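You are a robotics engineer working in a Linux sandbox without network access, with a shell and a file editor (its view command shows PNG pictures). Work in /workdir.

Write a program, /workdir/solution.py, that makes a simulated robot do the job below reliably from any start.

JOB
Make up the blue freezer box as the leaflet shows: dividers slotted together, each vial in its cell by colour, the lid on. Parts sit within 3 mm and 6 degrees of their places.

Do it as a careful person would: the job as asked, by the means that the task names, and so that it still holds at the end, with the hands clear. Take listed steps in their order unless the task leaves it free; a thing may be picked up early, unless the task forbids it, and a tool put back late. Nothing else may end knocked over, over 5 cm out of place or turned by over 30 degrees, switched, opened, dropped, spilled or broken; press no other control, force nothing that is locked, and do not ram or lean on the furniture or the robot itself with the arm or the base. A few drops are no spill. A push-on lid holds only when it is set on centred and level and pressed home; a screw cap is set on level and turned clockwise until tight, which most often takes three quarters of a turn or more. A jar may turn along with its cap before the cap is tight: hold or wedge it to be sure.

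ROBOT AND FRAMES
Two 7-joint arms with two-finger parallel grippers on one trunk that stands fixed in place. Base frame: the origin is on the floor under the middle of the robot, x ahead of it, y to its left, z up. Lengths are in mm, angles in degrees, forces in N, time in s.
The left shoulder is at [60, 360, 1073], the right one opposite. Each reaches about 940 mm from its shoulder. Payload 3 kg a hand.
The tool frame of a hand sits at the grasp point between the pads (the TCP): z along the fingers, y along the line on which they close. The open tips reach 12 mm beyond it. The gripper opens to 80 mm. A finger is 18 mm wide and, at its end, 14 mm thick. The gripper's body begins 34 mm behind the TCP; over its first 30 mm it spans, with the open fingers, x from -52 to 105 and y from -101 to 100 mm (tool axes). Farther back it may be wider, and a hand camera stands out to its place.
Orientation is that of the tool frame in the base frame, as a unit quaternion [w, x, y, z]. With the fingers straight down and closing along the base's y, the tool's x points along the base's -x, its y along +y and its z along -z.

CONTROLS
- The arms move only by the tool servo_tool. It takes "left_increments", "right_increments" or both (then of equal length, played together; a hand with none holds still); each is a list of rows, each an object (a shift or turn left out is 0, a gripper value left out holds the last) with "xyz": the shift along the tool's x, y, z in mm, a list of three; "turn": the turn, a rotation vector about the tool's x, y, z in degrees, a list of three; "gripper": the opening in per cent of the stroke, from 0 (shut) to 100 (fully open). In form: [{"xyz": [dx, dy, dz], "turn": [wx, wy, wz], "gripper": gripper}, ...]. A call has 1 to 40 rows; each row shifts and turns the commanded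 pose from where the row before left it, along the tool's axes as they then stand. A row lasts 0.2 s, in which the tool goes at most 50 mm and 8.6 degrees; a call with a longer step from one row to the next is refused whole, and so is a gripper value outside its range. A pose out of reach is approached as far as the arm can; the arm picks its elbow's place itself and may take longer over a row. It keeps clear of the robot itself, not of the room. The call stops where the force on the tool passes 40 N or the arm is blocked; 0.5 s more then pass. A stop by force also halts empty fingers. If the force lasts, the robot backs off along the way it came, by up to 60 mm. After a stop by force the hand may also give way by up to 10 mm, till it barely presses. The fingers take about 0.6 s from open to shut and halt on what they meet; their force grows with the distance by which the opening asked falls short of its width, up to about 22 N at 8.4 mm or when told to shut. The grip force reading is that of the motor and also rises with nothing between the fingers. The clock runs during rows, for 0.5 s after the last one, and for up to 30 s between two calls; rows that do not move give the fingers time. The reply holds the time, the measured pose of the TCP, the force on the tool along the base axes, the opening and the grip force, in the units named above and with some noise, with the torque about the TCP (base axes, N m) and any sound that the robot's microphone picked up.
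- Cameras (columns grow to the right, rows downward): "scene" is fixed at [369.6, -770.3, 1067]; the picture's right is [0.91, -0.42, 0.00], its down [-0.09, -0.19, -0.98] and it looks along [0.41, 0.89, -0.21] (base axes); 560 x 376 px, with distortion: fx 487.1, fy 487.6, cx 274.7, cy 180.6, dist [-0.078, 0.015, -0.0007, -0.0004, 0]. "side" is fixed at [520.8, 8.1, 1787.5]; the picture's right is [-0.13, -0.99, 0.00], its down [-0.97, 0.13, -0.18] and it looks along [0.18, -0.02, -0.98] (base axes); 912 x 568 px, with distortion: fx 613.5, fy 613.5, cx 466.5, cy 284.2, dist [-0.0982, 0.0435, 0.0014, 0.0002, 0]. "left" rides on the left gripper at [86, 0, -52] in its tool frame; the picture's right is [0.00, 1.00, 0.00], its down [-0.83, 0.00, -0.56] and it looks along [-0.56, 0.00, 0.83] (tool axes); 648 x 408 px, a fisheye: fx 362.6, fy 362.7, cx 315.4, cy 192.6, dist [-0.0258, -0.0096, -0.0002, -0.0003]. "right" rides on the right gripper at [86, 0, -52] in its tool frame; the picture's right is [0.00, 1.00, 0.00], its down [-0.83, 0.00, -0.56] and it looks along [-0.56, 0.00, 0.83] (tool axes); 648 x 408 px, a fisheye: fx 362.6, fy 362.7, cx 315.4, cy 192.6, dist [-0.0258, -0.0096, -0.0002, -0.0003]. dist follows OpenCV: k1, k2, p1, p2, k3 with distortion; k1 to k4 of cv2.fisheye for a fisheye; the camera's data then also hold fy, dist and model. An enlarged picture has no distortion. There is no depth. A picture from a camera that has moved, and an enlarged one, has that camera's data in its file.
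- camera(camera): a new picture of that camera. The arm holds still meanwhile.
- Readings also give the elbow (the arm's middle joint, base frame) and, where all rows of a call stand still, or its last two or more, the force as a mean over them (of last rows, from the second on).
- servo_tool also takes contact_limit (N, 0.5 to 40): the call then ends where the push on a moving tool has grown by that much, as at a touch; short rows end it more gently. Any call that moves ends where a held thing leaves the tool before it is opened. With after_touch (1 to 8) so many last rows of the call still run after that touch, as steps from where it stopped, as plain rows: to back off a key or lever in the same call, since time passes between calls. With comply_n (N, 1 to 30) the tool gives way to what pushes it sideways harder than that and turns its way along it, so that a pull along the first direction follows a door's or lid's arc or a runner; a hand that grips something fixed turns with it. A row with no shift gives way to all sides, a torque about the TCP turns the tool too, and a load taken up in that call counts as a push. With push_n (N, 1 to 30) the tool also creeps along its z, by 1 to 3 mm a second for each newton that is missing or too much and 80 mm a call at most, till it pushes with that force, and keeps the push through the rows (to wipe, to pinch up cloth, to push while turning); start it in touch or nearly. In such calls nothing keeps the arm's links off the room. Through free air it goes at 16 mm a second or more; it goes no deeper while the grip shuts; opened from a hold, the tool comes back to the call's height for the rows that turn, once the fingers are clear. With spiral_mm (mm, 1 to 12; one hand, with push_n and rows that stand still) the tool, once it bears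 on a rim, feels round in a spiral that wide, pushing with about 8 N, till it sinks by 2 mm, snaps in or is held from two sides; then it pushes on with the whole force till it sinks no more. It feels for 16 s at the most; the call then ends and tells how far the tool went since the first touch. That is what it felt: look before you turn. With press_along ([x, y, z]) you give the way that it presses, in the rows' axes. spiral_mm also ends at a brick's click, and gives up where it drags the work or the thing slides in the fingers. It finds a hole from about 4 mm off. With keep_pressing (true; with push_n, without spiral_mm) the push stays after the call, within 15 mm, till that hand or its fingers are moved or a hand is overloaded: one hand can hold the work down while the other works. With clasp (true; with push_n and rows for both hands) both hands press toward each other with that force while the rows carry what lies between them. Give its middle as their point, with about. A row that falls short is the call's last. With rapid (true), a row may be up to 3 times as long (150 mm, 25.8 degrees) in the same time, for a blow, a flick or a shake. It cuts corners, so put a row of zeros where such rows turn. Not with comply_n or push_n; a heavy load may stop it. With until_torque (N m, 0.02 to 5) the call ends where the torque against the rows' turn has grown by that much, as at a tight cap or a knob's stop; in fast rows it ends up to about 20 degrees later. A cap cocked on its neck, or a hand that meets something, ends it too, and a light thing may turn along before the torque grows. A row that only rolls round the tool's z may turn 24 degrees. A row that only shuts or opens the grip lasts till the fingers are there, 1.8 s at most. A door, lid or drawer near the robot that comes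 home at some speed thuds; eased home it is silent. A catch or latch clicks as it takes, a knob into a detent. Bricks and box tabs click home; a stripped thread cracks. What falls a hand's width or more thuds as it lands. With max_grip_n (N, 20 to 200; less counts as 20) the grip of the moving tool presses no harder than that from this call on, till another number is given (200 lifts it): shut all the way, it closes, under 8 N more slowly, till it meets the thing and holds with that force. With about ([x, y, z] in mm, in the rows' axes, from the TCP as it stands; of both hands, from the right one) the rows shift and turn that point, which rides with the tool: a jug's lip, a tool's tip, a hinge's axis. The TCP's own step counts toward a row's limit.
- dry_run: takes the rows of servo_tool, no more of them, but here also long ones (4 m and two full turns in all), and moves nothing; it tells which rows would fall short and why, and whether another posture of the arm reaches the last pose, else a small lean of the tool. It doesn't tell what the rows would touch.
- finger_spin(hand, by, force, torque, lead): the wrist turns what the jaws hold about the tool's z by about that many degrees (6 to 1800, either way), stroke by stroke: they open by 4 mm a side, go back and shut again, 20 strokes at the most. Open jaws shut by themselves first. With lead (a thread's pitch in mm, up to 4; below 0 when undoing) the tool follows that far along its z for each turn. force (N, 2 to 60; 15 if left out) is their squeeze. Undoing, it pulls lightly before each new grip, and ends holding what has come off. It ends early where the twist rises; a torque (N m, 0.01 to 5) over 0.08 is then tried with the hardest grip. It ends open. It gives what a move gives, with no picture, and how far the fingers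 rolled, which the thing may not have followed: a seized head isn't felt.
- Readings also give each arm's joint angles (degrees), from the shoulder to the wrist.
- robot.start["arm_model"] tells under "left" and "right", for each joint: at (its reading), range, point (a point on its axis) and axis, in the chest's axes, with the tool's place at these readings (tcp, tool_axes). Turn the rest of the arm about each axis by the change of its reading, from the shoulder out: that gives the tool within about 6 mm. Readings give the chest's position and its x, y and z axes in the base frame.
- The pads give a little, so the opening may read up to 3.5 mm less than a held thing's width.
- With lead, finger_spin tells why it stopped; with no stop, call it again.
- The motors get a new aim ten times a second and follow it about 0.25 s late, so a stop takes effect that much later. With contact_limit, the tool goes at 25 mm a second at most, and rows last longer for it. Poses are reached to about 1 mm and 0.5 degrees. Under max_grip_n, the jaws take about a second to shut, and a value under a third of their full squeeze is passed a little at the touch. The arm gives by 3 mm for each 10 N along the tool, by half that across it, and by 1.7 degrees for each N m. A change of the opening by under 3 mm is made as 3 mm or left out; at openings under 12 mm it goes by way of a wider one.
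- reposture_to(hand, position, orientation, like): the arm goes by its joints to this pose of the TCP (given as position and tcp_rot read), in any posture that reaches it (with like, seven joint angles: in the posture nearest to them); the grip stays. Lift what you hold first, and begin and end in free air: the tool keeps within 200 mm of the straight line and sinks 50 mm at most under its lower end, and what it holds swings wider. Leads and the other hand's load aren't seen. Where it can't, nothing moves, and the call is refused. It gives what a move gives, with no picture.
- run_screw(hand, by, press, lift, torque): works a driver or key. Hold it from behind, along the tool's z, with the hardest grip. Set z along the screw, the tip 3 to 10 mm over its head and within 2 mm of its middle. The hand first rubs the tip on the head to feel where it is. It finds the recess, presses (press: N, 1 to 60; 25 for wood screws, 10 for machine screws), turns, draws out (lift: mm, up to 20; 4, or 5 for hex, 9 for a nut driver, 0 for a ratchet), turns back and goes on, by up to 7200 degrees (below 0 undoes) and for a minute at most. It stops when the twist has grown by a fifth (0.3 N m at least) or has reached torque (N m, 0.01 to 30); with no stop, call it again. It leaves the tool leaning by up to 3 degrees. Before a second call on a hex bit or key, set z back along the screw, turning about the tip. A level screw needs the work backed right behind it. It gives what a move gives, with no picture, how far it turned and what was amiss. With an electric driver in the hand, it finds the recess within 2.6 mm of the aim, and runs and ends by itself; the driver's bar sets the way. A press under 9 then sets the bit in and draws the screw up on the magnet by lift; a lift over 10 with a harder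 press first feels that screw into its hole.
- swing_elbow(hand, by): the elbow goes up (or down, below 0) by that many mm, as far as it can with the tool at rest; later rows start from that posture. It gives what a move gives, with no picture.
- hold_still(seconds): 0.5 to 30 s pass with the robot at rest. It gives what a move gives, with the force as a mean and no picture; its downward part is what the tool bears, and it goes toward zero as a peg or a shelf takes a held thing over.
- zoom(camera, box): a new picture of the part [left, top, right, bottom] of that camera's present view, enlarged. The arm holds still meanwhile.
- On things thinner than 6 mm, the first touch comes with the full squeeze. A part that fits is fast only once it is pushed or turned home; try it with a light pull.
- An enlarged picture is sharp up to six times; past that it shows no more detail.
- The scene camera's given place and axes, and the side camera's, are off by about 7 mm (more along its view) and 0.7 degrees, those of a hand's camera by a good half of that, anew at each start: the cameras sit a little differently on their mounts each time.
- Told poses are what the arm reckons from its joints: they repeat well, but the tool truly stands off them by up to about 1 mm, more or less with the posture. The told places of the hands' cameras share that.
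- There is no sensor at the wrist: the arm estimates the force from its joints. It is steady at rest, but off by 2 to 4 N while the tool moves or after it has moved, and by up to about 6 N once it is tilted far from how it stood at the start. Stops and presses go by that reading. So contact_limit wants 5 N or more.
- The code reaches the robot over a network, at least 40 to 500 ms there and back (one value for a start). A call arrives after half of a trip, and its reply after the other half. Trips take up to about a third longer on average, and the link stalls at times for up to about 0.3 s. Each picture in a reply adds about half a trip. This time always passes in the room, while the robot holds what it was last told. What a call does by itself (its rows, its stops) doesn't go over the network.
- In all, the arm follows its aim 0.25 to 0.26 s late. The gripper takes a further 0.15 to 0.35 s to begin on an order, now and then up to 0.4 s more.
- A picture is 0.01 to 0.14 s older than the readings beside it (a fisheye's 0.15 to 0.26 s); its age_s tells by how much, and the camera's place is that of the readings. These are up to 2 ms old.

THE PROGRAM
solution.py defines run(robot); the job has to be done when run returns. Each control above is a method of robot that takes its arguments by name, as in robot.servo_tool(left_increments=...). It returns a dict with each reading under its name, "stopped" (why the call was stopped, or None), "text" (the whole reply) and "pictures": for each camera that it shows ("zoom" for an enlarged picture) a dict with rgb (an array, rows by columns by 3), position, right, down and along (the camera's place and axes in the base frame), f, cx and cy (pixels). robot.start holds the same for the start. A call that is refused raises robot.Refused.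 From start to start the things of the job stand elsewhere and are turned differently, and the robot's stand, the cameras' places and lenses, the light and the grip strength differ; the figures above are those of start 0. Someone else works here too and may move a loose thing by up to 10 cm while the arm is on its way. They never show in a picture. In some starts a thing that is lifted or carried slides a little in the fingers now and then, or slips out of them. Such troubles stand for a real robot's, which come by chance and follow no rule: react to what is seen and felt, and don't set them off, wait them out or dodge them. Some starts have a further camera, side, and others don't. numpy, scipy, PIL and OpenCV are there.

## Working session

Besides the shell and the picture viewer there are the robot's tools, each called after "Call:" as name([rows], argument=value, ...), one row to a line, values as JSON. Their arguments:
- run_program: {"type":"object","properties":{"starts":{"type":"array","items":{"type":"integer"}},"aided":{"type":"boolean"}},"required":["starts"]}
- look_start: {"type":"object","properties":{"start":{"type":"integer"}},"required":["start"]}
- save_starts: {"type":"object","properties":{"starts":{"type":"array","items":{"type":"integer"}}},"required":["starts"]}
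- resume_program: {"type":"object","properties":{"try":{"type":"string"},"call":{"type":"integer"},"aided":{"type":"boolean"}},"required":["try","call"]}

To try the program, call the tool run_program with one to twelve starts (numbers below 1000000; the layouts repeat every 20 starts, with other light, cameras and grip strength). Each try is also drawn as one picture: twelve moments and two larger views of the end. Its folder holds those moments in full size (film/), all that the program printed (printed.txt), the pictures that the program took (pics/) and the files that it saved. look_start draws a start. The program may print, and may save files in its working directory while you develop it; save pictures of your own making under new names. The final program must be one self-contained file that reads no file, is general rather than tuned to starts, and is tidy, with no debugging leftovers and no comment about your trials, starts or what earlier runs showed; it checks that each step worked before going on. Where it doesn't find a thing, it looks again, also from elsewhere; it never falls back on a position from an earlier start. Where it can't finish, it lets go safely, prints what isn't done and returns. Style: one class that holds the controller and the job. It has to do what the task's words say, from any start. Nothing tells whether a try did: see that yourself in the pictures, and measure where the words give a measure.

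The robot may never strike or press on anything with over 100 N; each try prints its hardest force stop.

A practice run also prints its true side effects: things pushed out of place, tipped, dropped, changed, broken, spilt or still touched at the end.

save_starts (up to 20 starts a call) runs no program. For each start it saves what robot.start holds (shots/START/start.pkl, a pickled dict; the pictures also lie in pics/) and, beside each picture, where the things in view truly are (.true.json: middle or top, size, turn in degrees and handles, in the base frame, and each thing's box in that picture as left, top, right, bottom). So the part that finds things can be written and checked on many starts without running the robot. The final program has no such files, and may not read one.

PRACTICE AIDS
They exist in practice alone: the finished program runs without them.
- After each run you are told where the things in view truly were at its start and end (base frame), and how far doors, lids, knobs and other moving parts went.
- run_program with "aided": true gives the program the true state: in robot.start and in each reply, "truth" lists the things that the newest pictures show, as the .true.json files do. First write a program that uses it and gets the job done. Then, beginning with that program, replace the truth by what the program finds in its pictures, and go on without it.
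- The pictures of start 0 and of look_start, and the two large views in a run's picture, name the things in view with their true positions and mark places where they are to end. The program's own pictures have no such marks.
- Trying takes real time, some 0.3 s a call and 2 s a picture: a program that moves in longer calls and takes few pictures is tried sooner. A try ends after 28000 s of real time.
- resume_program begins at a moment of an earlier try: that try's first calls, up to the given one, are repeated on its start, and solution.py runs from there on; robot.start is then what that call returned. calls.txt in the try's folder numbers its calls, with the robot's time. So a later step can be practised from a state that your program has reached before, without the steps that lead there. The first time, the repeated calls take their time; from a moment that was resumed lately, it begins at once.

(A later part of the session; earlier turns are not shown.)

Call:
run_program(starts=[300,301,302,304,305,307,309,312,313,314,315,318], aided=true)

```text
start 300: the program ran to its end; ended at 1933 s after 1015 calls; force stops 0; side effects: none; picture: runs/032_start300/film.png
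truly, at the start (base frame, mm): long divider middle [762.0, 241.0, 770.0], turned -94.0 degrees; long divider middle [800.0, 238.0, 770.0], turned -94.0 degrees; short divider middle [683.0, 291.0, 770.0], turned -94.0 degrees; short divider middle [678.0, 201.0, 770.0], turned -94.0 degrees; short divider middle [723.0, 289.0, 770.0], turned -94.0 degrees; short divider middle [717.0, 199.0, 770.0], turned -94.0 degrees; red vial middle [687.0, -164.0, 781.0], turned -88.0 degrees; yellow vial middle [689.0, -204.0, 781.0], turned -88.0 degrees; purple vial middle [690.0, -244.0, 781.0], turned -88.0 degrees; green vial middle [648.0, -262.0, 771.0], turned 117.0 degrees; purple vial middle [726.0, -182.0, 781.0], turned -88.0 degrees; red vial middle [727.0, -222.0, 781.0], turned -88.0 degrees; yellow vial middle [729.0, -262.0, 781.0], turned -88.0 degrees; box lid middle [807.0, -220.0, 783.0], turned -88.0 degrees; vial board middle [755.0, -221.0, 755.0], turned -88.0 degrees; divider board middle [730.0, 243.0, 751.0], turned -94.0 degrees
truly, at the end (base frame, mm): long divider middle [780.0, -1.0, 782.0], turned -90.0 degrees; long divider middle [757.0, -1.0, 782.0], turned -90.0 degrees; short divider middle [769.0, 33.0, 782.0], turned -180.0 degrees; short divider middle [769.0, -12.0, 782.0], turned 180.0 degrees; short divider middle [768.0, 11.0, 782.0], turned 0.0 degrees; short divider middle [768.0, -34.0, 782.0], turned -180.0 degrees; red vial middle [791.0, 22.0, 793.0], turned -71.0 degrees; yellow vial middle [769.0, 45.0, 793.0], turned -71.0 degrees; purple vial middle [747.0, 23.0, 793.0], turned -170.0 degrees; green vial middle [769.0, -1.0, 793.0], turned -50.0 degrees; purple vial middle [791.0, -24.0, 793.0], turned -108.0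 degrees; red vial middle [747.0, -23.0, 793.0], turned -91.0 degrees; yellow vial middle [770.0, -45.0, 793.0], turned 122.0 degrees; box lid middle [769.0, -1.0, 811.0], turned 90.0 degrees
 where it was.
INJECT vial
Trying again: the yellow vial slipped from the fingers.
INJECT vial
Trying again: the yellow vial slipped from the fingers.
INJECT vial
Trying again: the purple vial slipped from the fingers.
INJECT vial
Trying again: the red vial slipped from the fingers.
INJECT lid
Trying again: the lid slipped from the fingers.
The freezer box is made up.
real 4400 cpu 1538 sim 1932.7

start 301: the program ran to its end; ended at 517 s after 283 calls; force stops 1, the hardest at 40 N; side effects: none; picture: runs/032_start301/film.png
truly, at the start (base frame, mm): long divider middle [616.0, 287.0, 770.0], turned -85.0 degrees; long divider middle [654.0, 291.0, 770.0], turned -85.0 degrees; short divider middle [530.0, 325.0, 770.0], turned -85.0 degrees; short divider middle [538.0, 235.0, 770.0], turned -85.0 degrees; short divider middle [570.0, 328.0, 770.0], turned -85.0 degrees; short divider middle [578.0, 239.0, 770.0], turned -85.0 degrees; red vial middle [546.0, -88.0, 781.0], turned -95.0 degrees; yellow vial middle [543.0, -128.0, 781.0], turned -95.0 degrees; purple vial middle [539.0, -168.0, 781.0], turned -95.0 degrees; green vial middle [535.0, -207.0, 781.0], turned -95.0 degrees; purple vial middle [582.0, -111.0, 781.0], turned -95.0 degrees; red vial middle [579.0, -151.0, 781.0], turned -95.0 degrees; yellow vial middle [494.0, -189.0, 771.0], turned 150.0 degrees; box lid middle [658.0, -159.0, 783.0], turned -95.0 degrees; vial board middle [606.0, -154.0, 755.0], turned -95.0 degrees; divider board middle [584.0, 285.0, 751.0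], turned -85.0 degrees
truly, at the end (base frame, mm): long divider middle [629.0, 49.0, 782.0], turned -90.0 degrees; long divider middle [755.0, 413.0, 741.0], turned -86.0 degrees; short divider middle [529.0, 325.0, 770.0], turned -85.0 degrees; short divider middle [537.0, 235.0, 770.0], turned -85.0 degrees; short divider middle [569.0, 328.0, 770.0], turned -85.0 degrees; short divider middle [576.0, 239.0, 770.0], turned -85.0 degrees; red vial middle [546.0, -88.0, 781.0], turned -95.0 degrees; yellow vial middle [543.0, -128.0, 781.0], turned -95.0 degrees; purple vial middle [539.0, -168.0, 781.0], turned -95.0 degrees; green vial middle [535.0, -207.0, 781.0], turned -95.0 degrees; purple vial middle [582.0, -111.0, 781.0], turned -95.0 degrees; red vial middle [579.0, -151.0, 781.0], turned -95.0 degrees; yellow vial middle [494.0, -189.0, 771.0], turned 150.0 degrees; box lid middle [658.0, -159.0, 783.0], turned -95.0 degrees; divider board middle [582.0, 284.0, 751.0], turned -85.0 degrees; vial board middle [606.0, -154.0, 755.0], turned -95.0 degrees
 does not show in the fingers.
Trying again: the long divider does not show in the fingers.
Trying again: the long divider does not show in the fingers.
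Giving up: the long divider would not go in.
Not in place: long divider, short divider, short divider, short divider, short divider, red vial, purple vial, green vial, yellow vial, yellow vial, purple vial, red vial, lid.
real 845 cpu 89 sim 516.8

start 302: the program ran to its end; ended at 934 s after 664 calls; force stops 0; side effects: none; picture: runs/032_start302/film.png
truly, at the start (base frame, mm): long divider middle [701.0, 332.0, 770.0], turned -66.0 degrees; long divider middle [736.0, 347.0, 770.0], turned -66.0 degrees; short divider middle [608.0, 340.0, 770.0], turned -66.0 degrees; short divider middle [645.0, 258.0, 770.0], turned -66.0 degrees; short divider middle [645.0, 356.0, 770.0], turned -66.0 degrees; short divider middle [681.0, 274.0, 770.0], turned -66.0 degrees; red vial middle [632.0, -70.0, 781.0], turned -90.0 degrees; yellow vial middle [632.0, -110.0, 781.0], turned -90.0 degrees; purple vial middle [632.0, -150.0, 781.0], turned -90.0 degrees; green vial middle [597.0, -259.0, 748.0], turned -3.0 degrees; purple vial middle [670.0, -90.0, 781.0], turned -90.0 degrees; red vial middle [670.0, -130.0, 781.0], turned -90.0 degrees; yellow vial middle [670.0, -170.0, 781.0], turned -90.0 degrees; box lid middle [763.0, -147.0, 783.0], turned -21.0 degrees; divider board middle [672.0, 319.0, 751.0], turned -66.0 degrees; freezer box middle [718.0, 100.0, 775.0], turned -90.0 degrees
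truly, at the end (base frame, mm): long divider middle [708.0, 100.0, 782.0], turned 90.0 degrees; long divider middle [730.0, 100.0, 782.0], turned -90.0 degrees; short divider middle [719.0, 66.0, 782.0], turned 0.0 degrees; short divider middle [718.0, 88.0, 782.0], turned 0.0 degrees; short divider middle [718.0, 133.0, 782.0], turned 0.0 degrees; short divider middle [719.0, 111.0, 782.0], turned 0.0 degrees; red vial middle [741.0, 123.0, 793.0], turned -64.0 degrees; yellow vial middle [718.0, 145.0, 793.0], turned -70.0 degrees; purple vial middle [696.0, 122.0, 793.0], turned -62.0 degrees; green vial middle [718.0, 100.0, 793.0], turned 12.0 degrees; purple vial middle [741.0, 77.0, 793.0], turned -15.0 degrees; red vial middle [696.0, 78.0, 793.0], turned -103.0 degrees; yellow vial middle [719.0, 54.0, 793.0], turned -131.0 degrees; box lid middle [718.0, 100.0, 811.0], turned 90.0 degrees; divider board middle [672.0, 319.0, 751.0], turned -67.0 degrees
INJECT long divider
Trying again: the long divider slipped from the fingers.
Trying again: the long divider slipped from the fingers.
INJECT vial
Trying again: the purple vial slipped from the fingers.
The freezer box is made up.
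real 1511 cpu 119 sim 933.7

start 304: the program ran to its end; ended at 648 s after 322 calls; force stops 0; side effects: none; picture: runs/032_start304/film.png
truly, at the start (base frame, mm): long divider middle [680.0, 352.0, 770.0], turned -76.0 degrees; long divider middle [717.0, 362.0, 770.0], turned -76.0 degrees; short divider middle [590.0, 376.0, 770.0], turned -76.0 degrees; short divider middle [612.0, 289.0, 770.0], turned -76.0 degrees; short divider middle [629.0, 386.0, 770.0], turned -76.0 degrees; short divider middle [651.0, 298.0, 770.0], turned -76.0 degrees; red vial middle [607.0, -28.0, 771.0], turned 126.0 degrees; yellow vial middle [582.0, -110.0, 781.0], turned -90.0 degrees; purple vial middle [582.0, -150.0, 781.0], turned -90.0 degrees; green vial middle [517.0, -186.0, 748.0], turned 89.0 degrees; purple vial middle [620.0, -90.0, 781.0], turned -90.0 degrees; red vial middle [620.0, -130.0, 781.0], turned -90.0 degrees; yellow vial middle [620.0, -170.0, 781.0], turned -90.0 degrees; box lid middle [685.0, -114.0, 783.0], turned -90.0 degrees; divider board middle [649.0, 345.0, 751.0], turned -76.0 degrees; freezer box middle [668.0, 100.0, 775.0], turned -90.0 degrees
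truly, at the end (base frame, mm): long divider middle [779.0, 4.0, 741.0], turned -78.0 degrees; long divider middle [680.0, 100.0, 782.0], turned -90.0 degrees; short divider middle [590.0, 376.0, 770.0], turned -76.0 degrees; short divider middle [612.0, 289.0, 770.0], turned -76.0 degrees; short divider middle [629.0, 386.0, 770.0], turned -76.0 degrees; short divider middle [653.0, 299.0, 770.0], turned -76.0 degrees; red vial middle [607.0, -28.0, 771.0], turned 126.0 degrees; yellow vial middle [582.0, -110.0, 781.0], turned -90.0 degrees; purple vial middle [582.0, -150.0, 781.0], turned -90.0 degrees; green vial middle [517.0, -186.0, 748.0], turned 89.0 degrees; purple vial middle [620.0, -90.0, 781.0], turned -90.0 degrees; red vial middle [620.0, -130.0, 781.0], turned -90.0 degrees; yellow vial middle [620.0, -170.0, 781.0], turned -90.0 degrees; box lid middle [685.0, -114.0, 783.0], turned -90.0 degrees; divider board middle [650.0, 345.0, 751.0], turned -76.0 degrees
 divider.
Trying again: the fingers did not get hold of the long divider.
INJECT long divider
Trying again: the long divider slipped from the fingers.
Giving up: the long divider would not go in.
Not in place: long divider, short divider, short divider, short divider, short divider, red vial, purple vial, green vial, yellow vial, yellow vial, purple vial, red vial, lid.
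real 1119 cpu 178 sim 648.1

start 305: the program ran to its end; ended at 1459 s after 816 calls; force stops 0; side effects: none; picture: runs/032_start305/film.png
truly, at the start (base frame, mm): long divider middle [681.0, 344.0, 770.0], turned -82.0 degrees; long divider middle [718.0, 350.0, 770.0], turned -82.0 degrees; short divider middle [593.0, 378.0, 770.0], turned -82.0 degrees; short divider middle [606.0, 289.0, 770.0], turned -82.0 degrees; short divider middle [633.0, 383.0, 770.0], turned -82.0 degrees; short divider middle [645.0, 294.0, 770.0], turned -82.0 degrees; red vial middle [596.0, -8.0, 748.0], turned 3.0 degrees; yellow vial middle [581.0, -108.0, 781.0], turned -87.0 degrees; purple vial middle [584.0, -148.0, 781.0], turned -87.0 degrees; green vial middle [586.0, -188.0, 781.0], turned -87.0 degrees; purple vial middle [618.0, -86.0, 781.0], turned -87.0 degrees; red vial middle [620.0, -126.0, 781.0], turned -87.0 degrees; yellow vial middle [538.0, -216.0, 771.0], turned 107.0 degrees; box lid middle [700.0, -121.0, 783.0], turned -87.0 degrees; divider board middle [649.0, 340.0, 751.0], turned -82.0 degrees; freezer box middle [668.0, 100.0, 775.0], turned -90.0 degrees
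truly, at the end (base frame, mm): long divider middle [680.0, 100.0, 782.0], turned -90.0 degrees; long divider middle [657.0, 100.0, 782.0], turned -90.0 degrees; short divider middle [668.0, 111.0, 782.0], turned 0.0 degrees; short divider middle [668.0, 89.0, 782.0], turned 0.0 degrees; short divider middle [668.0, 134.0, 782.0], turned 0.0 degrees; short divider middle [669.0, 67.0, 782.0], turned 0.0 degrees; red vial middle [646.0, 76.0, 793.0], turned -57.0 degrees; yellow vial middle [669.0, 56.0, 793.0], turned -162.0 degrees; purple vial middle [691.0, 77.0, 793.0], turned -67.0 degrees; green vial middle [668.0, 101.0, 793.0], turned -37.0 degrees; purple vial middle [647.0, 122.0, 793.0], turned -54.0 degrees; red vial middle [691.0, 122.0, 793.0], turned -29.0 degrees; yellow vial middle [669.0, 144.0, 793.0], turned 125.0 degrees; box lid middle [668.0, 101.0, 811.0], turned -90.0 degrees; divider board middle [649.0, 340.0, 751.0], turned -82.0 degrees
.
INJECT short divider
Trying again: the short divider slipped from the fingers.
Trying again: the fingers did not get hold of the short divider.
Trying again: the fingers did not get hold of the short divider.
Trying again: the fingers did not get hold of the short divider.
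INJECT vial
Trying again: the yellow vial slipped from the fingers.
The freezer box is made up.
real 2610 cpu 419 sim 1459.3

start 307: the program ran to its end; ended at 1304 s after 753 calls; force stops 0; side effects: none; picture: runs/032_start307/film.png
truly, at the start (base frame, mm): long divider middle [774.0, 188.0, 770.0], turned -80.0 degrees; long divider middle [812.0, 195.0, 770.0], turned -80.0 degrees; short divider middle [686.0, 219.0, 770.0], turned -80.0 degrees; short divider middle [701.0, 130.0, 770.0], turned -80.0 degrees; short divider middle [725.0, 226.0, 770.0], turned -80.0 degrees; short divider middle [740.0, 137.0, 770.0], turned -80.0 degrees; red vial middle [690.0, -213.0, 781.0], turned -98.0 degrees; yellow vial middle [685.0, -253.0, 781.0], turned -98.0 degrees; purple vial middle [679.0, -292.0, 781.0], turned -98.0 degrees; green vial middle [674.0, -332.0, 781.0], turned -98.0 degrees; purple vial middle [725.0, -238.0, 781.0], turned -98.0 degrees; red vial middle [719.0, -278.0, 781.0], turned -98.0 degrees; yellow vial middle [714.0, -317.0, 781.0], turned -98.0 degrees; box lid middle [799.0, -289.0, 783.0], turned -98.0 degrees; divider board middle [743.0, 183.0, 751.0], turned -80.0 degrees; vial board middle [747.0, -282.0, 755.0], turned -98.0 degrees
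truly, at the end (base frame, mm): long divider middle [780.0, -50.0, 782.0], turned -90.0 degrees; long divider middle [757.0, -50.0, 782.0], turned -90.0 degrees; short divider middle [769.0, -61.0, 782.0], turned 0.0 degrees; short divider middle [769.0, -39.0, 782.0], turned 180.0 degrees; short divider middle [769.0, -84.0, 782.0], turned 0.0 degrees; short divider middle [769.0, -17.0, 782.0], turned -180.0 degrees; red vial middle [746.0, -72.0, 793.0], turned -100.0 degrees; yellow vial middle [769.0, -94.0, 793.0], turned -108.0 degrees; purple vial middle [746.0, -28.0, 793.0], turned -126.0 degrees; green vial middle [768.0, -50.0, 793.0], turned -125.0 degrees; purple vial middle [792.0, -73.0, 793.0], turned -100.0 degrees; red vial middle [791.0, -28.0, 793.0], turned 172.0 degrees; yellow vial middle [770.0, -7.0, 793.0], turned -117.0 degrees; box lid middle [769.0, -51.0, 811.0], turned -90.0 degrees
: the short divider slipped from the fingers.
INJECT vial
Trying again: the red vial slipped from the fingers.
INJECT vial
Trying again: the purple vial slipped from the fingers.
Trying again: the red vial slipped from the fingers.
Trying again: the red vial slipped from the fingers.
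INJECT lid
Trying again: the lid slipped from the fingers.
The freezer box is made up.
real 2240 cpu 306 sim 1303.9

start 309: the program ran to its end; ended at 1166 s after 499 calls; force stops 0; side effects: none; picture: runs/032_start309/film.png
truly, at the start (base frame, mm): long divider middle [721.0, 188.0, 770.0], turned -77.0 degrees; long divider middle [758.0, 197.0, 770.0], turned -77.0 degrees; short divider middle [631.0, 212.0, 770.0], turned -77.0 degrees; short divider middle [652.0, 125.0, 770.0], turned -77.0 degrees; short divider middle [670.0, 222.0, 770.0], turned -77.0 degrees; short divider middle [691.0, 134.0, 770.0], turned -77.0 degrees; red vial middle [632.0, -220.0, 781.0], turned -90.0 degrees; yellow vial middle [632.0, -260.0, 781.0], turned -90.0 degrees; purple vial middle [632.0, -300.0, 781.0], turned -90.0 degrees; green vial middle [567.0, -323.0, 748.0], turned -14.0 degrees; purple vial middle [630.0, -184.0, 771.0], turned -137.0 degrees; red vial middle [670.0, -280.0, 781.0], turned -90.0 degrees; yellow vial middle [670.0, -320.0, 781.0], turned -90.0 degrees; box lid middle [750.0, -255.0, 783.0], turned -76.0 degrees; divider board middle [690.0, 180.0, 751.0], turned -77.0 degrees; freezer box middle [718.0, -50.0, 775.0], turned -90.0 degrees
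truly, at the end (base frame, mm): long divider middle [729.0, -51.0, 782.0], turned -89.0 degrees; long divider middle [707.0, -52.0, 782.0], turned -89.0 degrees; short divider middle [713.0, 58.0, 741.0], turned 30.0 degrees; short divider middle [640.0, 44.0, 741.0], turned -172.0 degrees; short divider middle [717.0, -40.0, 782.0], turned 1.0 degrees; short divider middle [718.0, -63.0, 782.0], turned 1.0 degrees; red vial middle [632.0, -220.0, 781.0], turned -90.0 degrees; yellow vial middle [632.0, -260.0, 781.0], turned -90.0 degrees; purple vial middle [632.0, -300.0, 781.0], turned -90.0 degrees; green vial middle [567.0, -323.0, 748.0], turned -14.0 degrees; purple vial middle [630.0, -184.0, 771.0], turned -137.0 degrees; red vial middle [670.0, -280.0, 781.0], turned -90.0 degrees; yellow vial middle [670.0, -320.0, 781.0], turned -90.0 degrees; box lid middle [750.0, -255.0, 783.0], turned -76.0 degrees; vial board middle [698.0, -280.0, 755.0], turned -90.0 degrees
ying again: the fingers did not get hold of the short divider.
Trying again: the fingers did not get hold of the short divider.
Trying again: the fingers did not get hold of the short divider.
Giving up: the short divider would not go in.
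Not in place: short divider, short divider, red vial, purple vial, green vial, yellow vial, yellow vial, purple vial, red vial, lid.
real 1815 cpu 259 sim 1165.6

start 312: the program ran to its end; ended at 1450 s after 921 calls; force stops 0; side effects: none; picture: runs/032_start312/film.png
truly, at the start (base frame, mm): long divider middle [780.0, 385.0, 770.0], turned -90.0 degrees; long divider middle [818.0, 385.0, 770.0], turned -90.0 degrees; short divider middle [698.0, 430.0, 770.0], turned -90.0 degrees; short divider middle [698.0, 340.0, 770.0], turned -90.0 degrees; short divider middle [738.0, 430.0, 770.0], turned -90.0 degrees; short divider middle [738.0, 340.0, 770.0], turned -90.0 degrees; red vial middle [682.0, -20.0, 781.0], turned -90.0 degrees; yellow vial middle [682.0, -60.0, 781.0], turned -90.0 degrees; purple vial middle [682.0, -100.0, 781.0], turned -90.0 degrees; green vial middle [682.0, -140.0, 781.0], turned -90.0 degrees; purple vial middle [744.0, 23.0, 771.0], turned -131.0 degrees; red vial middle [720.0, -80.0, 781.0], turned -90.0 degrees; yellow vial middle [720.0, -120.0, 781.0], turned -90.0 degrees; box lid middle [800.0, -80.0, 783.0], turned -90.0 degrees; divider board middle [748.0, 385.0, 751.0], turned -90.0 degrees; vial board middle [748.0, -80.0, 755.0], turned -90.0 degrees
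truly, at the end (base frame, mm): long divider middle [757.0, 150.0, 782.0], turned -90.0 degrees; long divider middle [779.0, 150.0, 782.0], turned 90.0 degrees; short divider middle [768.0, 117.0, 782.0], turned 180.0 degrees; short divider middle [768.0, 161.0, 782.0], turned 0.0 degrees; short divider middle [768.0, 139.0, 782.0], turned 180.0 degrees; short divider middle [768.0, 184.0, 782.0], turned 180.0 degrees; red vial middle [789.0, 173.0, 793.0], turned -60.0 degrees; yellow vial middle [768.0, 195.0, 793.0], turned -87.0 degrees; purple vial middle [730.0, 174.0, 812.0], turned 138.0 degrees; green vial middle [768.0, 151.0, 793.0], turned -123.0 degrees; purple vial middle [789.0, 128.0, 793.0], turned -133.0 degrees; red vial middle [720.0, -80.0, 781.0], turned -90.0 degrees; yellow vial middle [766.0, 105.0, 793.0], turned 78.0 degrees; box lid middle [800.0, -80.0, 783.0], turned -90.0 degrees
T short divider
Trying again: the short divider slipped from the fingers.
INJECT short divider
Trying again: the short divider slipped from the fingers.
INJECT vial
Trying again: the yellow vial slipped from the fingers.
INJECT vial
Trying again: the purple vial slipped from the fingers.
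Giving up: no purple vial is to be seen.
Not in place: purple vial, red vial, lid.
real 2566 cpu 292 sim 1449.6

start 313: the program ran to its end; ended at 1260 s after 743 calls; force stops 0; side effects: none; picture: runs/032_start313/film.png
truly, at the start (base frame, mm): long divider middle [699.0, 234.0, 770.0], turned -82.0 degrees; long divider middle [736.0, 239.0, 770.0], turned -82.0 degrees; short divider middle [611.0, 267.0, 770.0], turned -82.0 degrees; short divider middle [623.0, 178.0, 770.0], turned -82.0 degrees; short divider middle [651.0, 273.0, 770.0], turned -82.0 degrees; short divider middle [663.0, 183.0, 770.0], turned -82.0 degrees; red vial middle [588.0, -129.0, 771.0], turned -111.0 degrees; yellow vial middle [582.0, -210.0, 781.0], turned -90.0 degrees; purple vial middle [582.0, -250.0, 781.0], turned -90.0 degrees; green vial middle [516.0, -273.0, 748.0], turned -91.0 degrees; purple vial middle [633.0, -129.0, 771.0], turned -114.0 degrees; red vial middle [620.0, -230.0, 781.0], turned -90.0 degrees; yellow vial middle [644.0, -328.0, 771.0], turned 108.0 degrees; box lid middle [716.0, -242.0, 783.0], turned -161.0 degrees; divider board middle [667.0, 229.0, 751.0], turned -82.0 degrees; freezer box middle [668.0, 0.0, 775.0], turned -90.0 degrees
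truly, at the end (base frame, mm): long divider middle [680.0, 1.0, 782.0], turned -90.0 degrees; long divider middle [657.0, 1.0, 782.0], turned -90.0 degrees; short divider middle [669.0, -33.0, 782.0], turned 180.0 degrees; short divider middle [669.0, -10.0, 782.0], turned 0.0 degrees; short divider middle [669.0, 35.0, 782.0], turned -180.0 degrees; short divider middle [668.0, 12.0, 782.0], turned 180.0 degrees; red vial middle [646.0, -22.0, 793.0], turned -158.0 degrees; yellow vial middle [669.0, 45.0, 793.0], turned -72.0 degrees; purple vial middle [646.0, 24.0, 793.0], turned -99.0 degrees; green vial middle [668.0, 1.0, 793.0], turned -156.0 degrees; purple vial middle [691.0, -21.0, 793.0], turned -98.0 degrees; red vial middle [690.0, 23.0, 793.0], turned -73.0 degrees; yellow vial middle [668.0, -44.0, 793.0], turned 131.0 degrees; box lid middle [668.0, 2.0, 811.0], turned -90.0 degrees; vial board middle [648.0, -230.0, 755.0], turned -90.0 degrees; divider board middle [667.0, 229.0, 751.0], turned -82.0 degrees
r
Trying again: the short divider slipped from the fingers.
INJECT short divider
Trying again: the short divider slipped from the fingers.
INJECT short divider
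Trying again: the short divider slipped from the fingers.
INJECT vial
Trying again: the green vial slipped from the fingers.
INJECT lid
Trying again: the lid slipped from the fingers.
The freezer box is made up.
real 1969 cpu 157 sim 1260.2

start 314: the program ran to its end; ended at 1290 s after 841 calls; force stops 0; side effects: none; picture: runs/032_start314/film.png
truly, at the start (base frame, mm): long divider middle [701.0, 236.0, 770.0], turned -80.0 degrees; long divider middle [739.0, 242.0, 770.0], turned -80.0 degrees; short divider middle [613.0, 265.0, 770.0], turned -80.0 degrees; short divider middle [629.0, 177.0, 770.0], turned -80.0 degrees; short divider middle [652.0, 272.0, 770.0], turned -80.0 degrees; short divider middle [668.0, 184.0, 770.0], turned -80.0 degrees; red vial middle [649.0, -128.0, 771.0], turned -141.0 degrees; yellow vial middle [630.0, -208.0, 781.0], turned -92.0 degrees; purple vial middle [629.0, -248.0, 781.0], turned -92.0 degrees; green vial middle [653.0, -345.0, 748.0], turned 174.0 degrees; purple vial middle [669.0, -189.0, 781.0], turned -92.0 degrees; red vial middle [667.0, -229.0, 781.0], turned -92.0 degrees; yellow vial middle [600.0, -305.0, 781.0], turned -45.0 degrees; box lid middle [750.0, -219.0, 783.0], turned 75.0 degrees; vial board middle [695.0, -230.0, 755.0], turned -92.0 degrees; divider board middle [670.0, 230.0, 751.0], turned -80.0 degrees
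truly, at the end (base frame, mm): long divider middle [730.0, 1.0, 782.0], turned -90.0 degrees; long divider middle [707.0, 1.0, 782.0], turned 90.0 degrees; short divider middle [719.0, 34.0, 782.0], turned 0.0 degrees; short divider middle [719.0, -33.0, 782.0], turned -180.0 degrees; short divider middle [719.0, 12.0, 782.0], turned 0.0 degrees; short divider middle [719.0, -10.0, 782.0], turned 0.0 degrees; red vial middle [741.0, 24.0, 793.0], turned -129.0 degrees; yellow vial middle [718.0, 46.0, 793.0], turned -70.0 degrees; purple vial middle [741.0, -22.0, 793.0], turned -99.0 degrees; green vial middle [717.0, 1.0, 793.0], turned -167.0 degrees; purple vial middle [866.0, 23.0, 748.0], turned 6.0 degrees; red vial middle [667.0, -229.0, 781.0], turned -92.0 degrees; yellow vial middle [718.0, -43.0, 793.0], turned -27.0 degrees; box lid middle [750.0, -219.0, 783.0], turned 75.0 degrees; divider board middle [669.0, 230.0, 751.0], turned -80.0 degrees; vial board middle [695.0, -230.0, 755.0], turned -92.0 degrees
T short divider
Trying again: the short divider slipped from the fingers.
INJECT short divider
Trying again: the short divider slipped from the fingers.
INJECT vial
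Trying again: the purple vial slipped from the fingers.
INJECT vial
Trying again: the purple vial slipped from the fingers.
Giving up: no purple vial is to be seen.
Not in place: purple vial, red vial, lid.
real 2141 cpu 260 sim 1289.7

start 315: the program ran to its end; ended at 1120 s after 752 calls; force stops 0; side effects: none; picture: runs/032_start315/film.png
truly, at the start (base frame, mm): long divider middle [680.0, 285.0, 770.0], turned -90.0 degrees; long divider middle [718.0, 285.0, 770.0], turned -90.0 degrees; short divider middle [598.0, 330.0, 770.0], turned -90.0 degrees; short divider middle [598.0, 240.0, 770.0], turned -90.0 degrees; short divider middle [638.0, 330.0, 770.0], turned -90.0 degrees; short divider middle [638.0, 240.0, 770.0], turned -90.0 degrees; red vial middle [582.0, -120.0, 781.0], turned -90.0 degrees; yellow vial middle [582.0, -160.0, 781.0], turned -90.0 degrees; purple vial middle [582.0, -200.0, 781.0], turned -90.0 degrees; green vial middle [582.0, -240.0, 781.0], turned -90.0 degrees; purple vial middle [622.0, -85.0, 771.0], turned -76.0 degrees; red vial middle [620.0, -180.0, 781.0], turned -90.0 degrees; yellow vial middle [535.0, -218.0, 771.0], turned -76.0 degrees; box lid middle [700.0, -180.0, 783.0], turned -90.0 degrees; divider board middle [648.0, 285.0, 751.0], turned -90.0 degrees; freezer box middle [668.0, 50.0, 775.0], turned -90.0 degrees
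truly, at the end (base frame, mm): long divider middle [680.0, 50.0, 782.0], turned -90.0 degrees; long divider middle [657.0, 50.0, 782.0], turned -90.0 degrees; short divider middle [668.0, 17.0, 782.0], turned 0.0 degrees; short divider middle [668.0, 84.0, 782.0], turned 0.0 degrees; short divider middle [668.0, 62.0, 782.0], turned 0.0 degrees; short divider middle [668.0, 39.0, 782.0], turned 0.0 degrees; red vial middle [691.0, 73.0, 793.0], turned -80.0 degrees; yellow vial middle [668.0, 94.0, 793.0], turned -71.0 degrees; purple vial middle [645.0, 73.0, 793.0], turned -140.0 degrees; green vial middle [667.0, 51.0, 793.0], turned -129.0 degrees; purple vial middle [691.0, 29.0, 793.0], turned -67.0 degrees; red vial middle [646.0, 28.0, 793.0], turned 14.0 degrees; yellow vial middle [669.0, 6.0, 793.0], turned -51.0 degrees; box lid middle [667.0, 51.0, 811.0], turned -90.0 degrees; divider board middle [648.0, 285.0, 751.0], turned -90.0 degrees; vial board middle [648.0, -180.0, 755.0], turned -90.0 degrees
ECT short divider
Trying again: the short divider slipped from the fingers.
INJECT short divider
Trying again: the short divider slipped from the fingers.
INJECT vial
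Trying again: the red vial slipped from the fingers.
INJECT vial
Trying again: the red vial slipped from the fingers.
INJECT lid
Trying again: the lid slipped from the fingers.
The freezer box is made up.
real 1851 cpu 126 sim 1119.9

start 318: the program ran to its end; ended at 1656 s after 1020 calls; force stops 0; side effects: none; picture: runs/032_start318/film.png
truly, at the start (base frame, mm): long divider middle [832.0, 296.0, 770.0], turned -62.0 degrees; long divider middle [865.0, 313.0, 770.0], turned -62.0 degrees; short divider middle [738.0, 297.0, 770.0], turned -62.0 degrees; short divider middle [780.0, 218.0, 770.0], turned -62.0 degrees; short divider middle [774.0, 316.0, 770.0], turned -62.0 degrees; short divider middle [816.0, 236.0, 770.0], turned -62.0 degrees; red vial middle [732.0, -120.0, 781.0], turned -90.0 degrees; yellow vial middle [732.0, -160.0, 781.0], turned -90.0 degrees; purple vial middle [732.0, -200.0, 781.0], turned -90.0 degrees; green vial middle [688.0, -222.0, 771.0], turned 8.0 degrees; purple vial middle [770.0, -140.0, 781.0], turned -90.0 degrees; red vial middle [770.0, -180.0, 781.0], turned -90.0 degrees; yellow vial middle [770.0, -220.0, 781.0], turned -90.0 degrees; box lid middle [861.0, -162.0, 783.0], turned -81.0 degrees; vial board middle [798.0, -180.0, 755.0], turned -90.0 degrees; divider board middle [803.0, 281.0, 751.0], turned -62.0 degrees
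truly, at the end (base frame, mm): long divider middle [829.0, 51.0, 782.0], turned -90.0 degrees; long divider middle [807.0, 51.0, 782.0], turned -90.0 degrees; short divider middle [818.0, 40.0, 782.0], turned 0.0 degrees; short divider middle [817.0, 85.0, 782.0], turned -180.0 degrees; short divider middle [817.0, 17.0, 782.0], turned 0.0 degrees; short divider middle [817.0, 62.0, 782.0], turned 0.0 degrees; red vial middle [795.0, 28.0, 793.0], turned 172.0 degrees; yellow vial middle [818.0, 96.0, 793.0], turned -53.0 degrees; purple vial middle [794.0, 73.0, 793.0], turned -103.0 degrees; green vial middle [817.0, 50.0, 793.0], turned 50.0 degrees; purple vial middle [841.0, 29.0, 793.0], turned -81.0 degrees; red vial middle [839.0, 74.0, 793.0], turned -131.0 degrees; yellow vial middle [818.0, 6.0, 793.0], turned -103.0 degrees; box lid middle [764.0, -66.0, 774.0], turned -5.0 degrees
.
Trying again: the short divider slipped from the fingers.
INJECT vial
Trying again: the red vial slipped from the fingers.
INJECT vial
Trying again: the yellow vial slipped from the fingers.
INJECT vial
Trying again: the purple vial slipped from the fingers.
INJECT lid
Trying again: the lid slipped from the fingers.
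Giving up: no lid is to be seen.
Not in place: lid.
real 2620 cpu 278 sim 1656.0
```

```bash
cd /workdir/runs; cat 032*/log.txt | grep INJECT | sort | uniq -c; cat 032*/log.txt | grep '^Trying' | sed 's/\(red\|green\|purple\|yellow\) //' | sort | uniq -c | sort -rn; grep -n -v 'fit find_stray\|fit fit_vial' 032_start301/log.txt | sed -n '/INJECT/,$p' | cut -c1-190 | head -90
```

```text
      5 INJECT lid
     11 INJECT long divider
     26 INJECT short divider
     20 INJECT vial
     28 Trying again: the short divider slipped from the fingers.
     22 Trying again: the vial slipped from the fingers.
     12 Trying again: the long divider slipped from the fingers.
     11 Trying again: the fingers did not get hold of the short divider.
      8 Trying again: the long divider does not show in the fingers.
      6 Trying again: the fingers did not get hold of the long divider.
      5 Trying again: the lid slipped from the fingers.
      2 Trying again: the right hand fell short.
      1 Trying again: the vial is not where it was.
      1 Trying again: the short divider is not where it was.
96:INJECT long divider
97:Trying again: the long divider slipped from the fingers.
98:   [87] t=140.6 servo left [616.6, 286.6, 930.7] w 0.0 F [-2.2, -0.6, -0.6]  
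99:   [88] t=142.5 servo left [616.6, 286.7, 930.7] w 80.1 F [-2.4, -0.4, -0.8]  
100:   [89] t=143.9 repos left [551.8, 398.8, 971.2] w 80.1 F [-0.9, -1.7, 0.5]  
101:   [92] t=147.7 repos left [611.1, 307.8, 1006.5] w 80.1 F [-1.8, -0.6, 0.2]  
102:   [95] t=152.1 repos left [542.3, 296.0, 995.7] w 80.1 F [-2.0, -1.7, 0.1]  
103:   [98] t=156.6 repos left [557.3, 172.8, 970.9] w 80.1 F [-1.0, 0.1, 0.1]  
104:   [100] fit find_box  box n=4 q=0.69 at [617.55  48.46 762.16] yaw -89.8 lean 0.2 d [12.08  1.33  5.01] [-0.18  0.1  -0.48]
105:   [100] fit follow_box  box n=4 q=0.68 at [617.48  48.5  762.71] yaw -89.9 lean 0.0 d [ 3.32 -0.51 -0.07] [-0.    0.   -0.16]
106:   [100] fit follow_box  box n=4 q=0.69 at [617.34  48.48 762.71] yaw -89.9 lean 0.2 d [-0.02 -0.2  -0.07] [-0.   0.  -0.1]
107:   [100] fit take_stock  divider board n=4 q=0.73 at [583.41 284.74 740.69] yaw -85.0 lean 0.0 d [-0.03 -0.07 -0.11] [0.   0.   0.03]
108:   [100] fit take_stock  long divider n=4 q=0.76 at [655.63 290.25 750.33] yaw -85.1 lean 2.0 d [-0.08 -0.22 -0.34] [-0.01 -0.36 -0.01]
109:   [100] fit take_stock  short divider n=4 q=0.69 at [536.57 235.07 751.69] yaw -85.2 lean 1.5 d [ 0.21 -0.18  0.76] [ 0.12  0.04 -0.02]
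110:   [100] fit take_stock  short divider n=4 q=0.74 at [529.77 325.38 751.33] yaw -85.1 lean 0.1 d [-0.18 -0.04  0.44] [ 0.64 -0.11  0.24]
111:   [100] fit take_stock  short divider n=4 q=0.70 at [578.04 238.09 751.5 ] yaw -85.1 lean 0.7 d [-0.53 -0.42  0.62] [ 0.3  -0.28  0.3 ]
112:   [100] fit take_stock  short divider n=4 q=0.72 at [570.23 328.78 751.23] yaw -85.5 lean 0.6 d [-0.16  0.05  0.43] [ 0.31 -0.02 -0.39]
113:   [100] fit find_held_dividers  long divider n=4 q=0.67 at [612.59 286.16 750.73] yaw -85.1 lean 0.2 d [ 1.12 -2.92  0.05] [ 0.22 -0.03 -0.1 ]
114:   [101] t=163.0 servo left [557.3, 173.1, 970.9] w 12.4 F [-0.9, 0.2, 0.0]  
115:   [102] t=167.8 repos left [612.0, 286.0, 930.7] w 12.4 F [-0.4, -2.2, -0.5]  
116:   [103] t=169.3 servo left [612.9, 285.8, 860.4] w 12.4 F [-1.6, -0.7, -0.6]  
117:   [105] fit pick  long divider n=1 q=0.92 at [613.65 286.04 750.73] yaw -85.2 lean 0.3 d [ 0.22  0.98 -0.01] [ 0.13  0.   -0.09]
118:   [106] t=172.1 servo left [612.9, 285.9, 809.8] w 12.4 F [-0.9, -1.4, -0.1]  
119:   [107] t=174.6 servo left [613.4, 285.9, 790.9] w 12.4 F [-1.7, -0.8, 1.0] {'contact_limit': 10} 
120:   [108] t=176.1 servo left [613.7, 286.0, 791.0] w 1.5 F [1.9, 0.9, 1.2]  
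121:   [109] t=177.9 servo left [612.5, 285.5, 820.6] w 1.5 F [-2.6, -2.8, -1.2]  
122:   [110] t=179.4 servo left [613.5, 285.8, 881.3] w 1.4 F [-1.9, -1.8, 0.5]  
123:   [111] t=182.7 servo left [628.0, 47.8, 880.8] w 1.4 F [-1.1, 0.3, -1.4]  
124:   [112] t=183.8 servo left [628.2, 48.0, 857.1] w 1.4 F [-0.4, -0.2, -0.7]  
125:   [115] fit follow_box  box n=2 q=0.61 at [618.78  50.78 763.52] yaw -90.1 lean 0.0 d [-2.29  1.44  0.81] [-0.    0.01 -0.14]
126:   [115] fit look_at_box  box n=1 q=0.68 at [618.62  50.97 763.52] yaw -90.2 lean 0.0 d [-0.2  -0.16 -0.  ] [-0.   -0.02 -0.07]
127:   [115] fit look_at_box  box n=1 q=0.80 at [618.66  50.45 763.98] yaw -90.2 lean 0.1 d [ 0.38 -0.12  0.45] [-0.01  0.11 -0.13]
128:   [115] fit measure_load  long divider n=2 q=0.78 at [629.33  48.99 817.57] yaw -89.8 lean 0.1 d [-0.7   1.11 -0.19] [-0.    0.14  0.01]
129:   [116] t=187.4 servo left [629.1, 49.9, 843.1] w 1.4 F [-0.3, -1.7, 0.1] {'contact_limit': 12} 
130:   [119] fit follow_box  box n=2 q=0.63 at [618.74  50.73 763.65] yaw -90.2 lean 0.0 d [ 0.06 -0.04  0.12] [-0.01  0.02 -0.11]
131:   [119] fit look_at_box  box n=1 q=0.70 at [618.59  51.35 763.33] yaw -90.2 lean 0.0 d [-0.62 -0.16 -0.32] [-0.   -0.01  0.01]
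132:   [119] fit look_at_box  box n=1 q=0.79 at [618.62  50.34 764.02] yaw -90.3 lean 0.1 d [ 0.43 -0.13  0.38] [ 0.01  0.08 -0.1 ]
133:   [119] fit measure_load  long divider n=2 q=0.80 at [629.89  50.86 802.94] yaw -89.9 lean 0.0 d [-0.11 -0.18  0.07] [-0.    0.03  0.  ]
134:   [120] t=190.7 servo left [629.2, 50.1, 840.2] w 1.4 F [-2.7, -2.5, 1.7] {'contact_limit': 10} 
135:   [121] t=191.8 servo left [628.9, 49.6, 837.5] w 1.4 F [-0.7, -1.2, 0.4] {'contact_limit': 10} 
136:   [122] t=192.9 servo left [629.1, 49.4, 834.3] w 1.4 F [-2.0, -1.0, 1.4] {'contact_limit': 10} 
137:   [123] t=195.3 servo left [629.2, 49.5, 814.0] w 1.4 F [-1.7, -1.1, 0.1] {'contact_limit': 10} 
138:   [124] t=196.4 servo left [629.3, 49.2, 810.1] w 1.4 F [-2.6, -0.3, 0.8] {'contact_limit': 10} 
139:   [125] t=197.7 servo left [629.3, 49.1, 810.0] w 13.4 F [-2.5, -0.2, 0.8]  
140:   [126] t=199.2 servo left [629.5, 49.9, 857.6] w 13.4 F [-1.8, 0.0, -1.2]  
141:   [129] fit follow_box  box n=2 q=0.65 at [618.83  50.25 763.73] yaw -90.6 lean 0.0 d [0.49 0.09 0.08] [-0.    0.02 -0.36]
142:   [129] fit look_at_box  box n=1 q=0.67 at [618.62  50.54 763.18] yaw -90.4 lean 0.0 d [-0.31 -0.22 -0.55] [-0.01 -0.03  0.14]
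143:   [129] fit look_at_box  box n=1 q=0.83 at [618.68  49.91 763.97] yaw -90.6 lean 0.1 d [ 0.38 -0.15  0.24] [-0.01  0.07 -0.02]
144:   [129] fit set_in  long divider n=2 q=0.87 at [630.78  50.43 763.44] yaw -90.4 lean 0.5 d [-0.22  0.44 -0.28] [0.49 0.16 0.19]
145:   [130] t=203.5 servo left [629.0, 49.2, 930.6] w 13.4 F [-1.9, -0.5, -2.6]  
146:   [131] t=204.5 servo left [629.1, 49.2, 930.9] w 13.4 F [-2.0, -0.1, -2.1]  
147:   [132] t=206.1 repos left [654.0, 290.8, 930.5] w 13.4 F [-0.8, -0.8, 0.0]  
148:   [133] t=207.5 servo left [654.0, 289.9, 860.0] w 13.4 F [-0.6, -0.7, -0.8]  
149:   [135] fit pick  long divider n=1 q=0.85 at [653.91 291.13 750.26] yaw -85.2 lean 1.5 d [-1.02 -1.36 -0.01] [-0.54  0.   -0.14]
150:   [136] t=210.3 servo left [652.4, 291.1, 810.1] w 13.4 F [-1.7, -1.3, 0.8]  
151:   [137] t=212.8 servo left [652.7, 290.8, 789.8] w 13.4 F [-1.4, -1.2, 1.9] {'contact_limit': 10} 
152:   [138] t=214.2 servo left [652.5, 290.8, 789.9] w 1.5 F [-2.3, -1.3, 1.8]  
153:   [139] t=216.1 servo left [652.0, 290.8, 819.4] w 1.5 F [-1.7, -1.4, -1.5]  
154:   [140] t=217.7 servo left [651.8, 291.1, 880.6] w 1.5 F [-1.4, -1.6, -1.5]  
155:   [141] t=218.9 servo left [650.8, 235.0, 880.7] w 9.0 F [-1.4, -0.9, -1.1]  
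156:   [142] t=220.4 servo left [650.9, 235.1, 880.8] w 0.0 F [-1.4, -1.0, -1.2]  
157:INJECT long divider
158:Trying again: the long divider slipped from the fingers.
159:   [144] t=222.9 servo left [651.1, 235.4, 930.1] w 0.0 F [-1.9, -1.7, -1.6]  
160:   [145] t=224.7 servo left [651.2, 235.4, 930.3] w 79.7 F [-2.0, -1.6, -0.8]  
161:   [146] t=226.3 repos left [595.5, 351.6, 970.5] w 79.7 F [-2.3, -1.5, 0.0]  
162:   [149] t=230.0 repos left [648.3, 257.2, 1006.8] w 79.7 F [-2.5, -0.8, -1.0]  
163:   [152] t=234.5 repos left [577.3, 250.8, 995.6] w 79.7 F [-2.9, 0.1, -0.1]  
164:   [155] t=238.9 repos left [583.2, 125.3, 970.7] w 79.7 F [-2.5, 0.3, 0.2]  
165:   [157] fit find_box  box n=4 q=0.69 at [617.72  47.91 761.82] yaw -90.2 lean 0.2 d [ 4.31 -0.45  7.32] [-0.07  0.18  0.06]
166:   [157] fit follow_box  box n=4 q=0.66 at [617.27  48.58 763.51] yaw -90.5 lean 0.0 d [ 1.68 -1.54 -0.21] [-0.   -0.    0.08]
167:   [157] fit follow_box  box n=4 q=0.66 at [617.28  48.76 763.53] yaw -90.4 lean 0.2 d [-0.84 -0.45 -0.2 ] [-0.   -0.   -0.15]
168:   [157] fit take_stock  divider board n=4 q=0.73 at [581.9  284.78 740.67] yaw -85.1 lean 0.0 d [-0.17 -1.5  -0.02] [-0.01  0.01 -0.12]
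169:   [157] fit take_stock  short divider n=4 q=0.65 at [535.15 236.05 752.41] yaw -85.2 lean 1.1 d [-1.08 -1.54  0.68] [ 0.36  0.02 -0.06]
170:   [157] fit take_stock  short divider n=4 q=0.73 at [528.55 326.02 751.87] yaw -85.6 lean 0.7 d [-0.77 -1.53  0.54] [ 0.69 -0.04 -0.57]
171:   [157] fit take_stock  short divider n=4 q=0.72 at [575.22 239.   751.91] yaw -85.1 lean 0.8 d [-1.   -1.98  0.44] [-1.41  0.27  0.04]
172:   [157] fit take_stock  short divider n=4 q=0.81 at [567.89 328.93 751.97] yaw -85.7 lean 0.2 d [-0.41 -1.91  0.76] [-0.77 -0.16 -0.19]
173:   [157] fit find_held_dividers  long divider n=4 q=0.45 at [609.91 291.   750.61] yaw -85.0 lean 1.8 d [-3.82 -4.5  -0.07] [ 1.8  -0.03  0.1 ]
174:   [157] fit find_held_dividers  long divider n=4 q=0.45 at [647.86 286.51 750.68] yaw -84.6 lean 0.1 d [ 3.89 -4.09  0.02] [-0.07 -0.01  0.5 ]
203:   [157] fit fit_lid blue lid n=4 q=0.72 at [ 656.62 -160.59  752.08] yaw -94.8 lean 0.4 d [-2.35 -1.02  0.9 ] [ 0.05 -0.37 -5.76]
204:   [158] t=256.8 servo left [583.2, 125.7, 970.8] w 0.0 F [-2.6, 0.2, 0.2]  
205:   [159] t=259.7 repos left [685.8, 300.5, 930.2] w 0.0 F [-1.1, -2.8, -0.2]  
206:   [160] t=262.0 servo left [685.7, 300.7, 783.4] w 0.0 F [-1.8, -0.8, 1.1]  
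207:   [161] t=265.0 servo left [686.2, 300.8, 763.2] w 0.0 F [-0.9, -1.9, 0.0] {'contact_limit': 6} stopped in row 12 (left hand): the force on the tool changed by as much as was asked; the
208:   [162] t=273.1 servo left [762.0, 461.7, 754.7] w 0.0 F [-4.0, -4.5, 9.4] {'push_n': 9} 
209:   [163] t=274.8 servo left [761.3, 462.9, 789.9] w 0.0 F [-1.8, 0.1, -0.8]  
210:   [164] t=276.2 servo left [761.1, 462.8, 927.0] w 0.0 F [-0.2, -1.1, -0.7]  
211:   [165] t=277.9 servo left [761.2, 462.8, 927.4] w 80.1 F [-0.2, -1.2, -1.3]  
212:   [166] t=280.3 repos left [672.8, 505.7, 970.8] w 80.1 F [-1.7, -0.9, 0.0]  
213:   [169] t=283.5 repos left [749.6, 429.5, 1006.7] w 80.1 F [-1.9, -0.9, -0.3]  
```

```bash
cd /workdir && cat build.sh && wc -l src/* && ls runs | tail -15
```

```text
#!/bin/bash
cd /workdir
if [ "$1" = final ]; then cat src/a_core.py src/b_job.py > solution.py; else cat src/a_core.py src/b_job.py src/z_dev.py $1 > solution.py; fi
python3 -c "import ast;ast.parse(open('/workdir/solution.py').read())"; wc -l solution.py
   856 src/a_core.py
  1136 src/b_job.py
   100 src/z_dev.py
  2092 total
029_start115
030_start105
031_start101
032_start300
032_start301
032_start302
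032_start304
032_start305
032_start307
032_start309
032_start312
032_start313
032_start314
032_start315
032_start318
```

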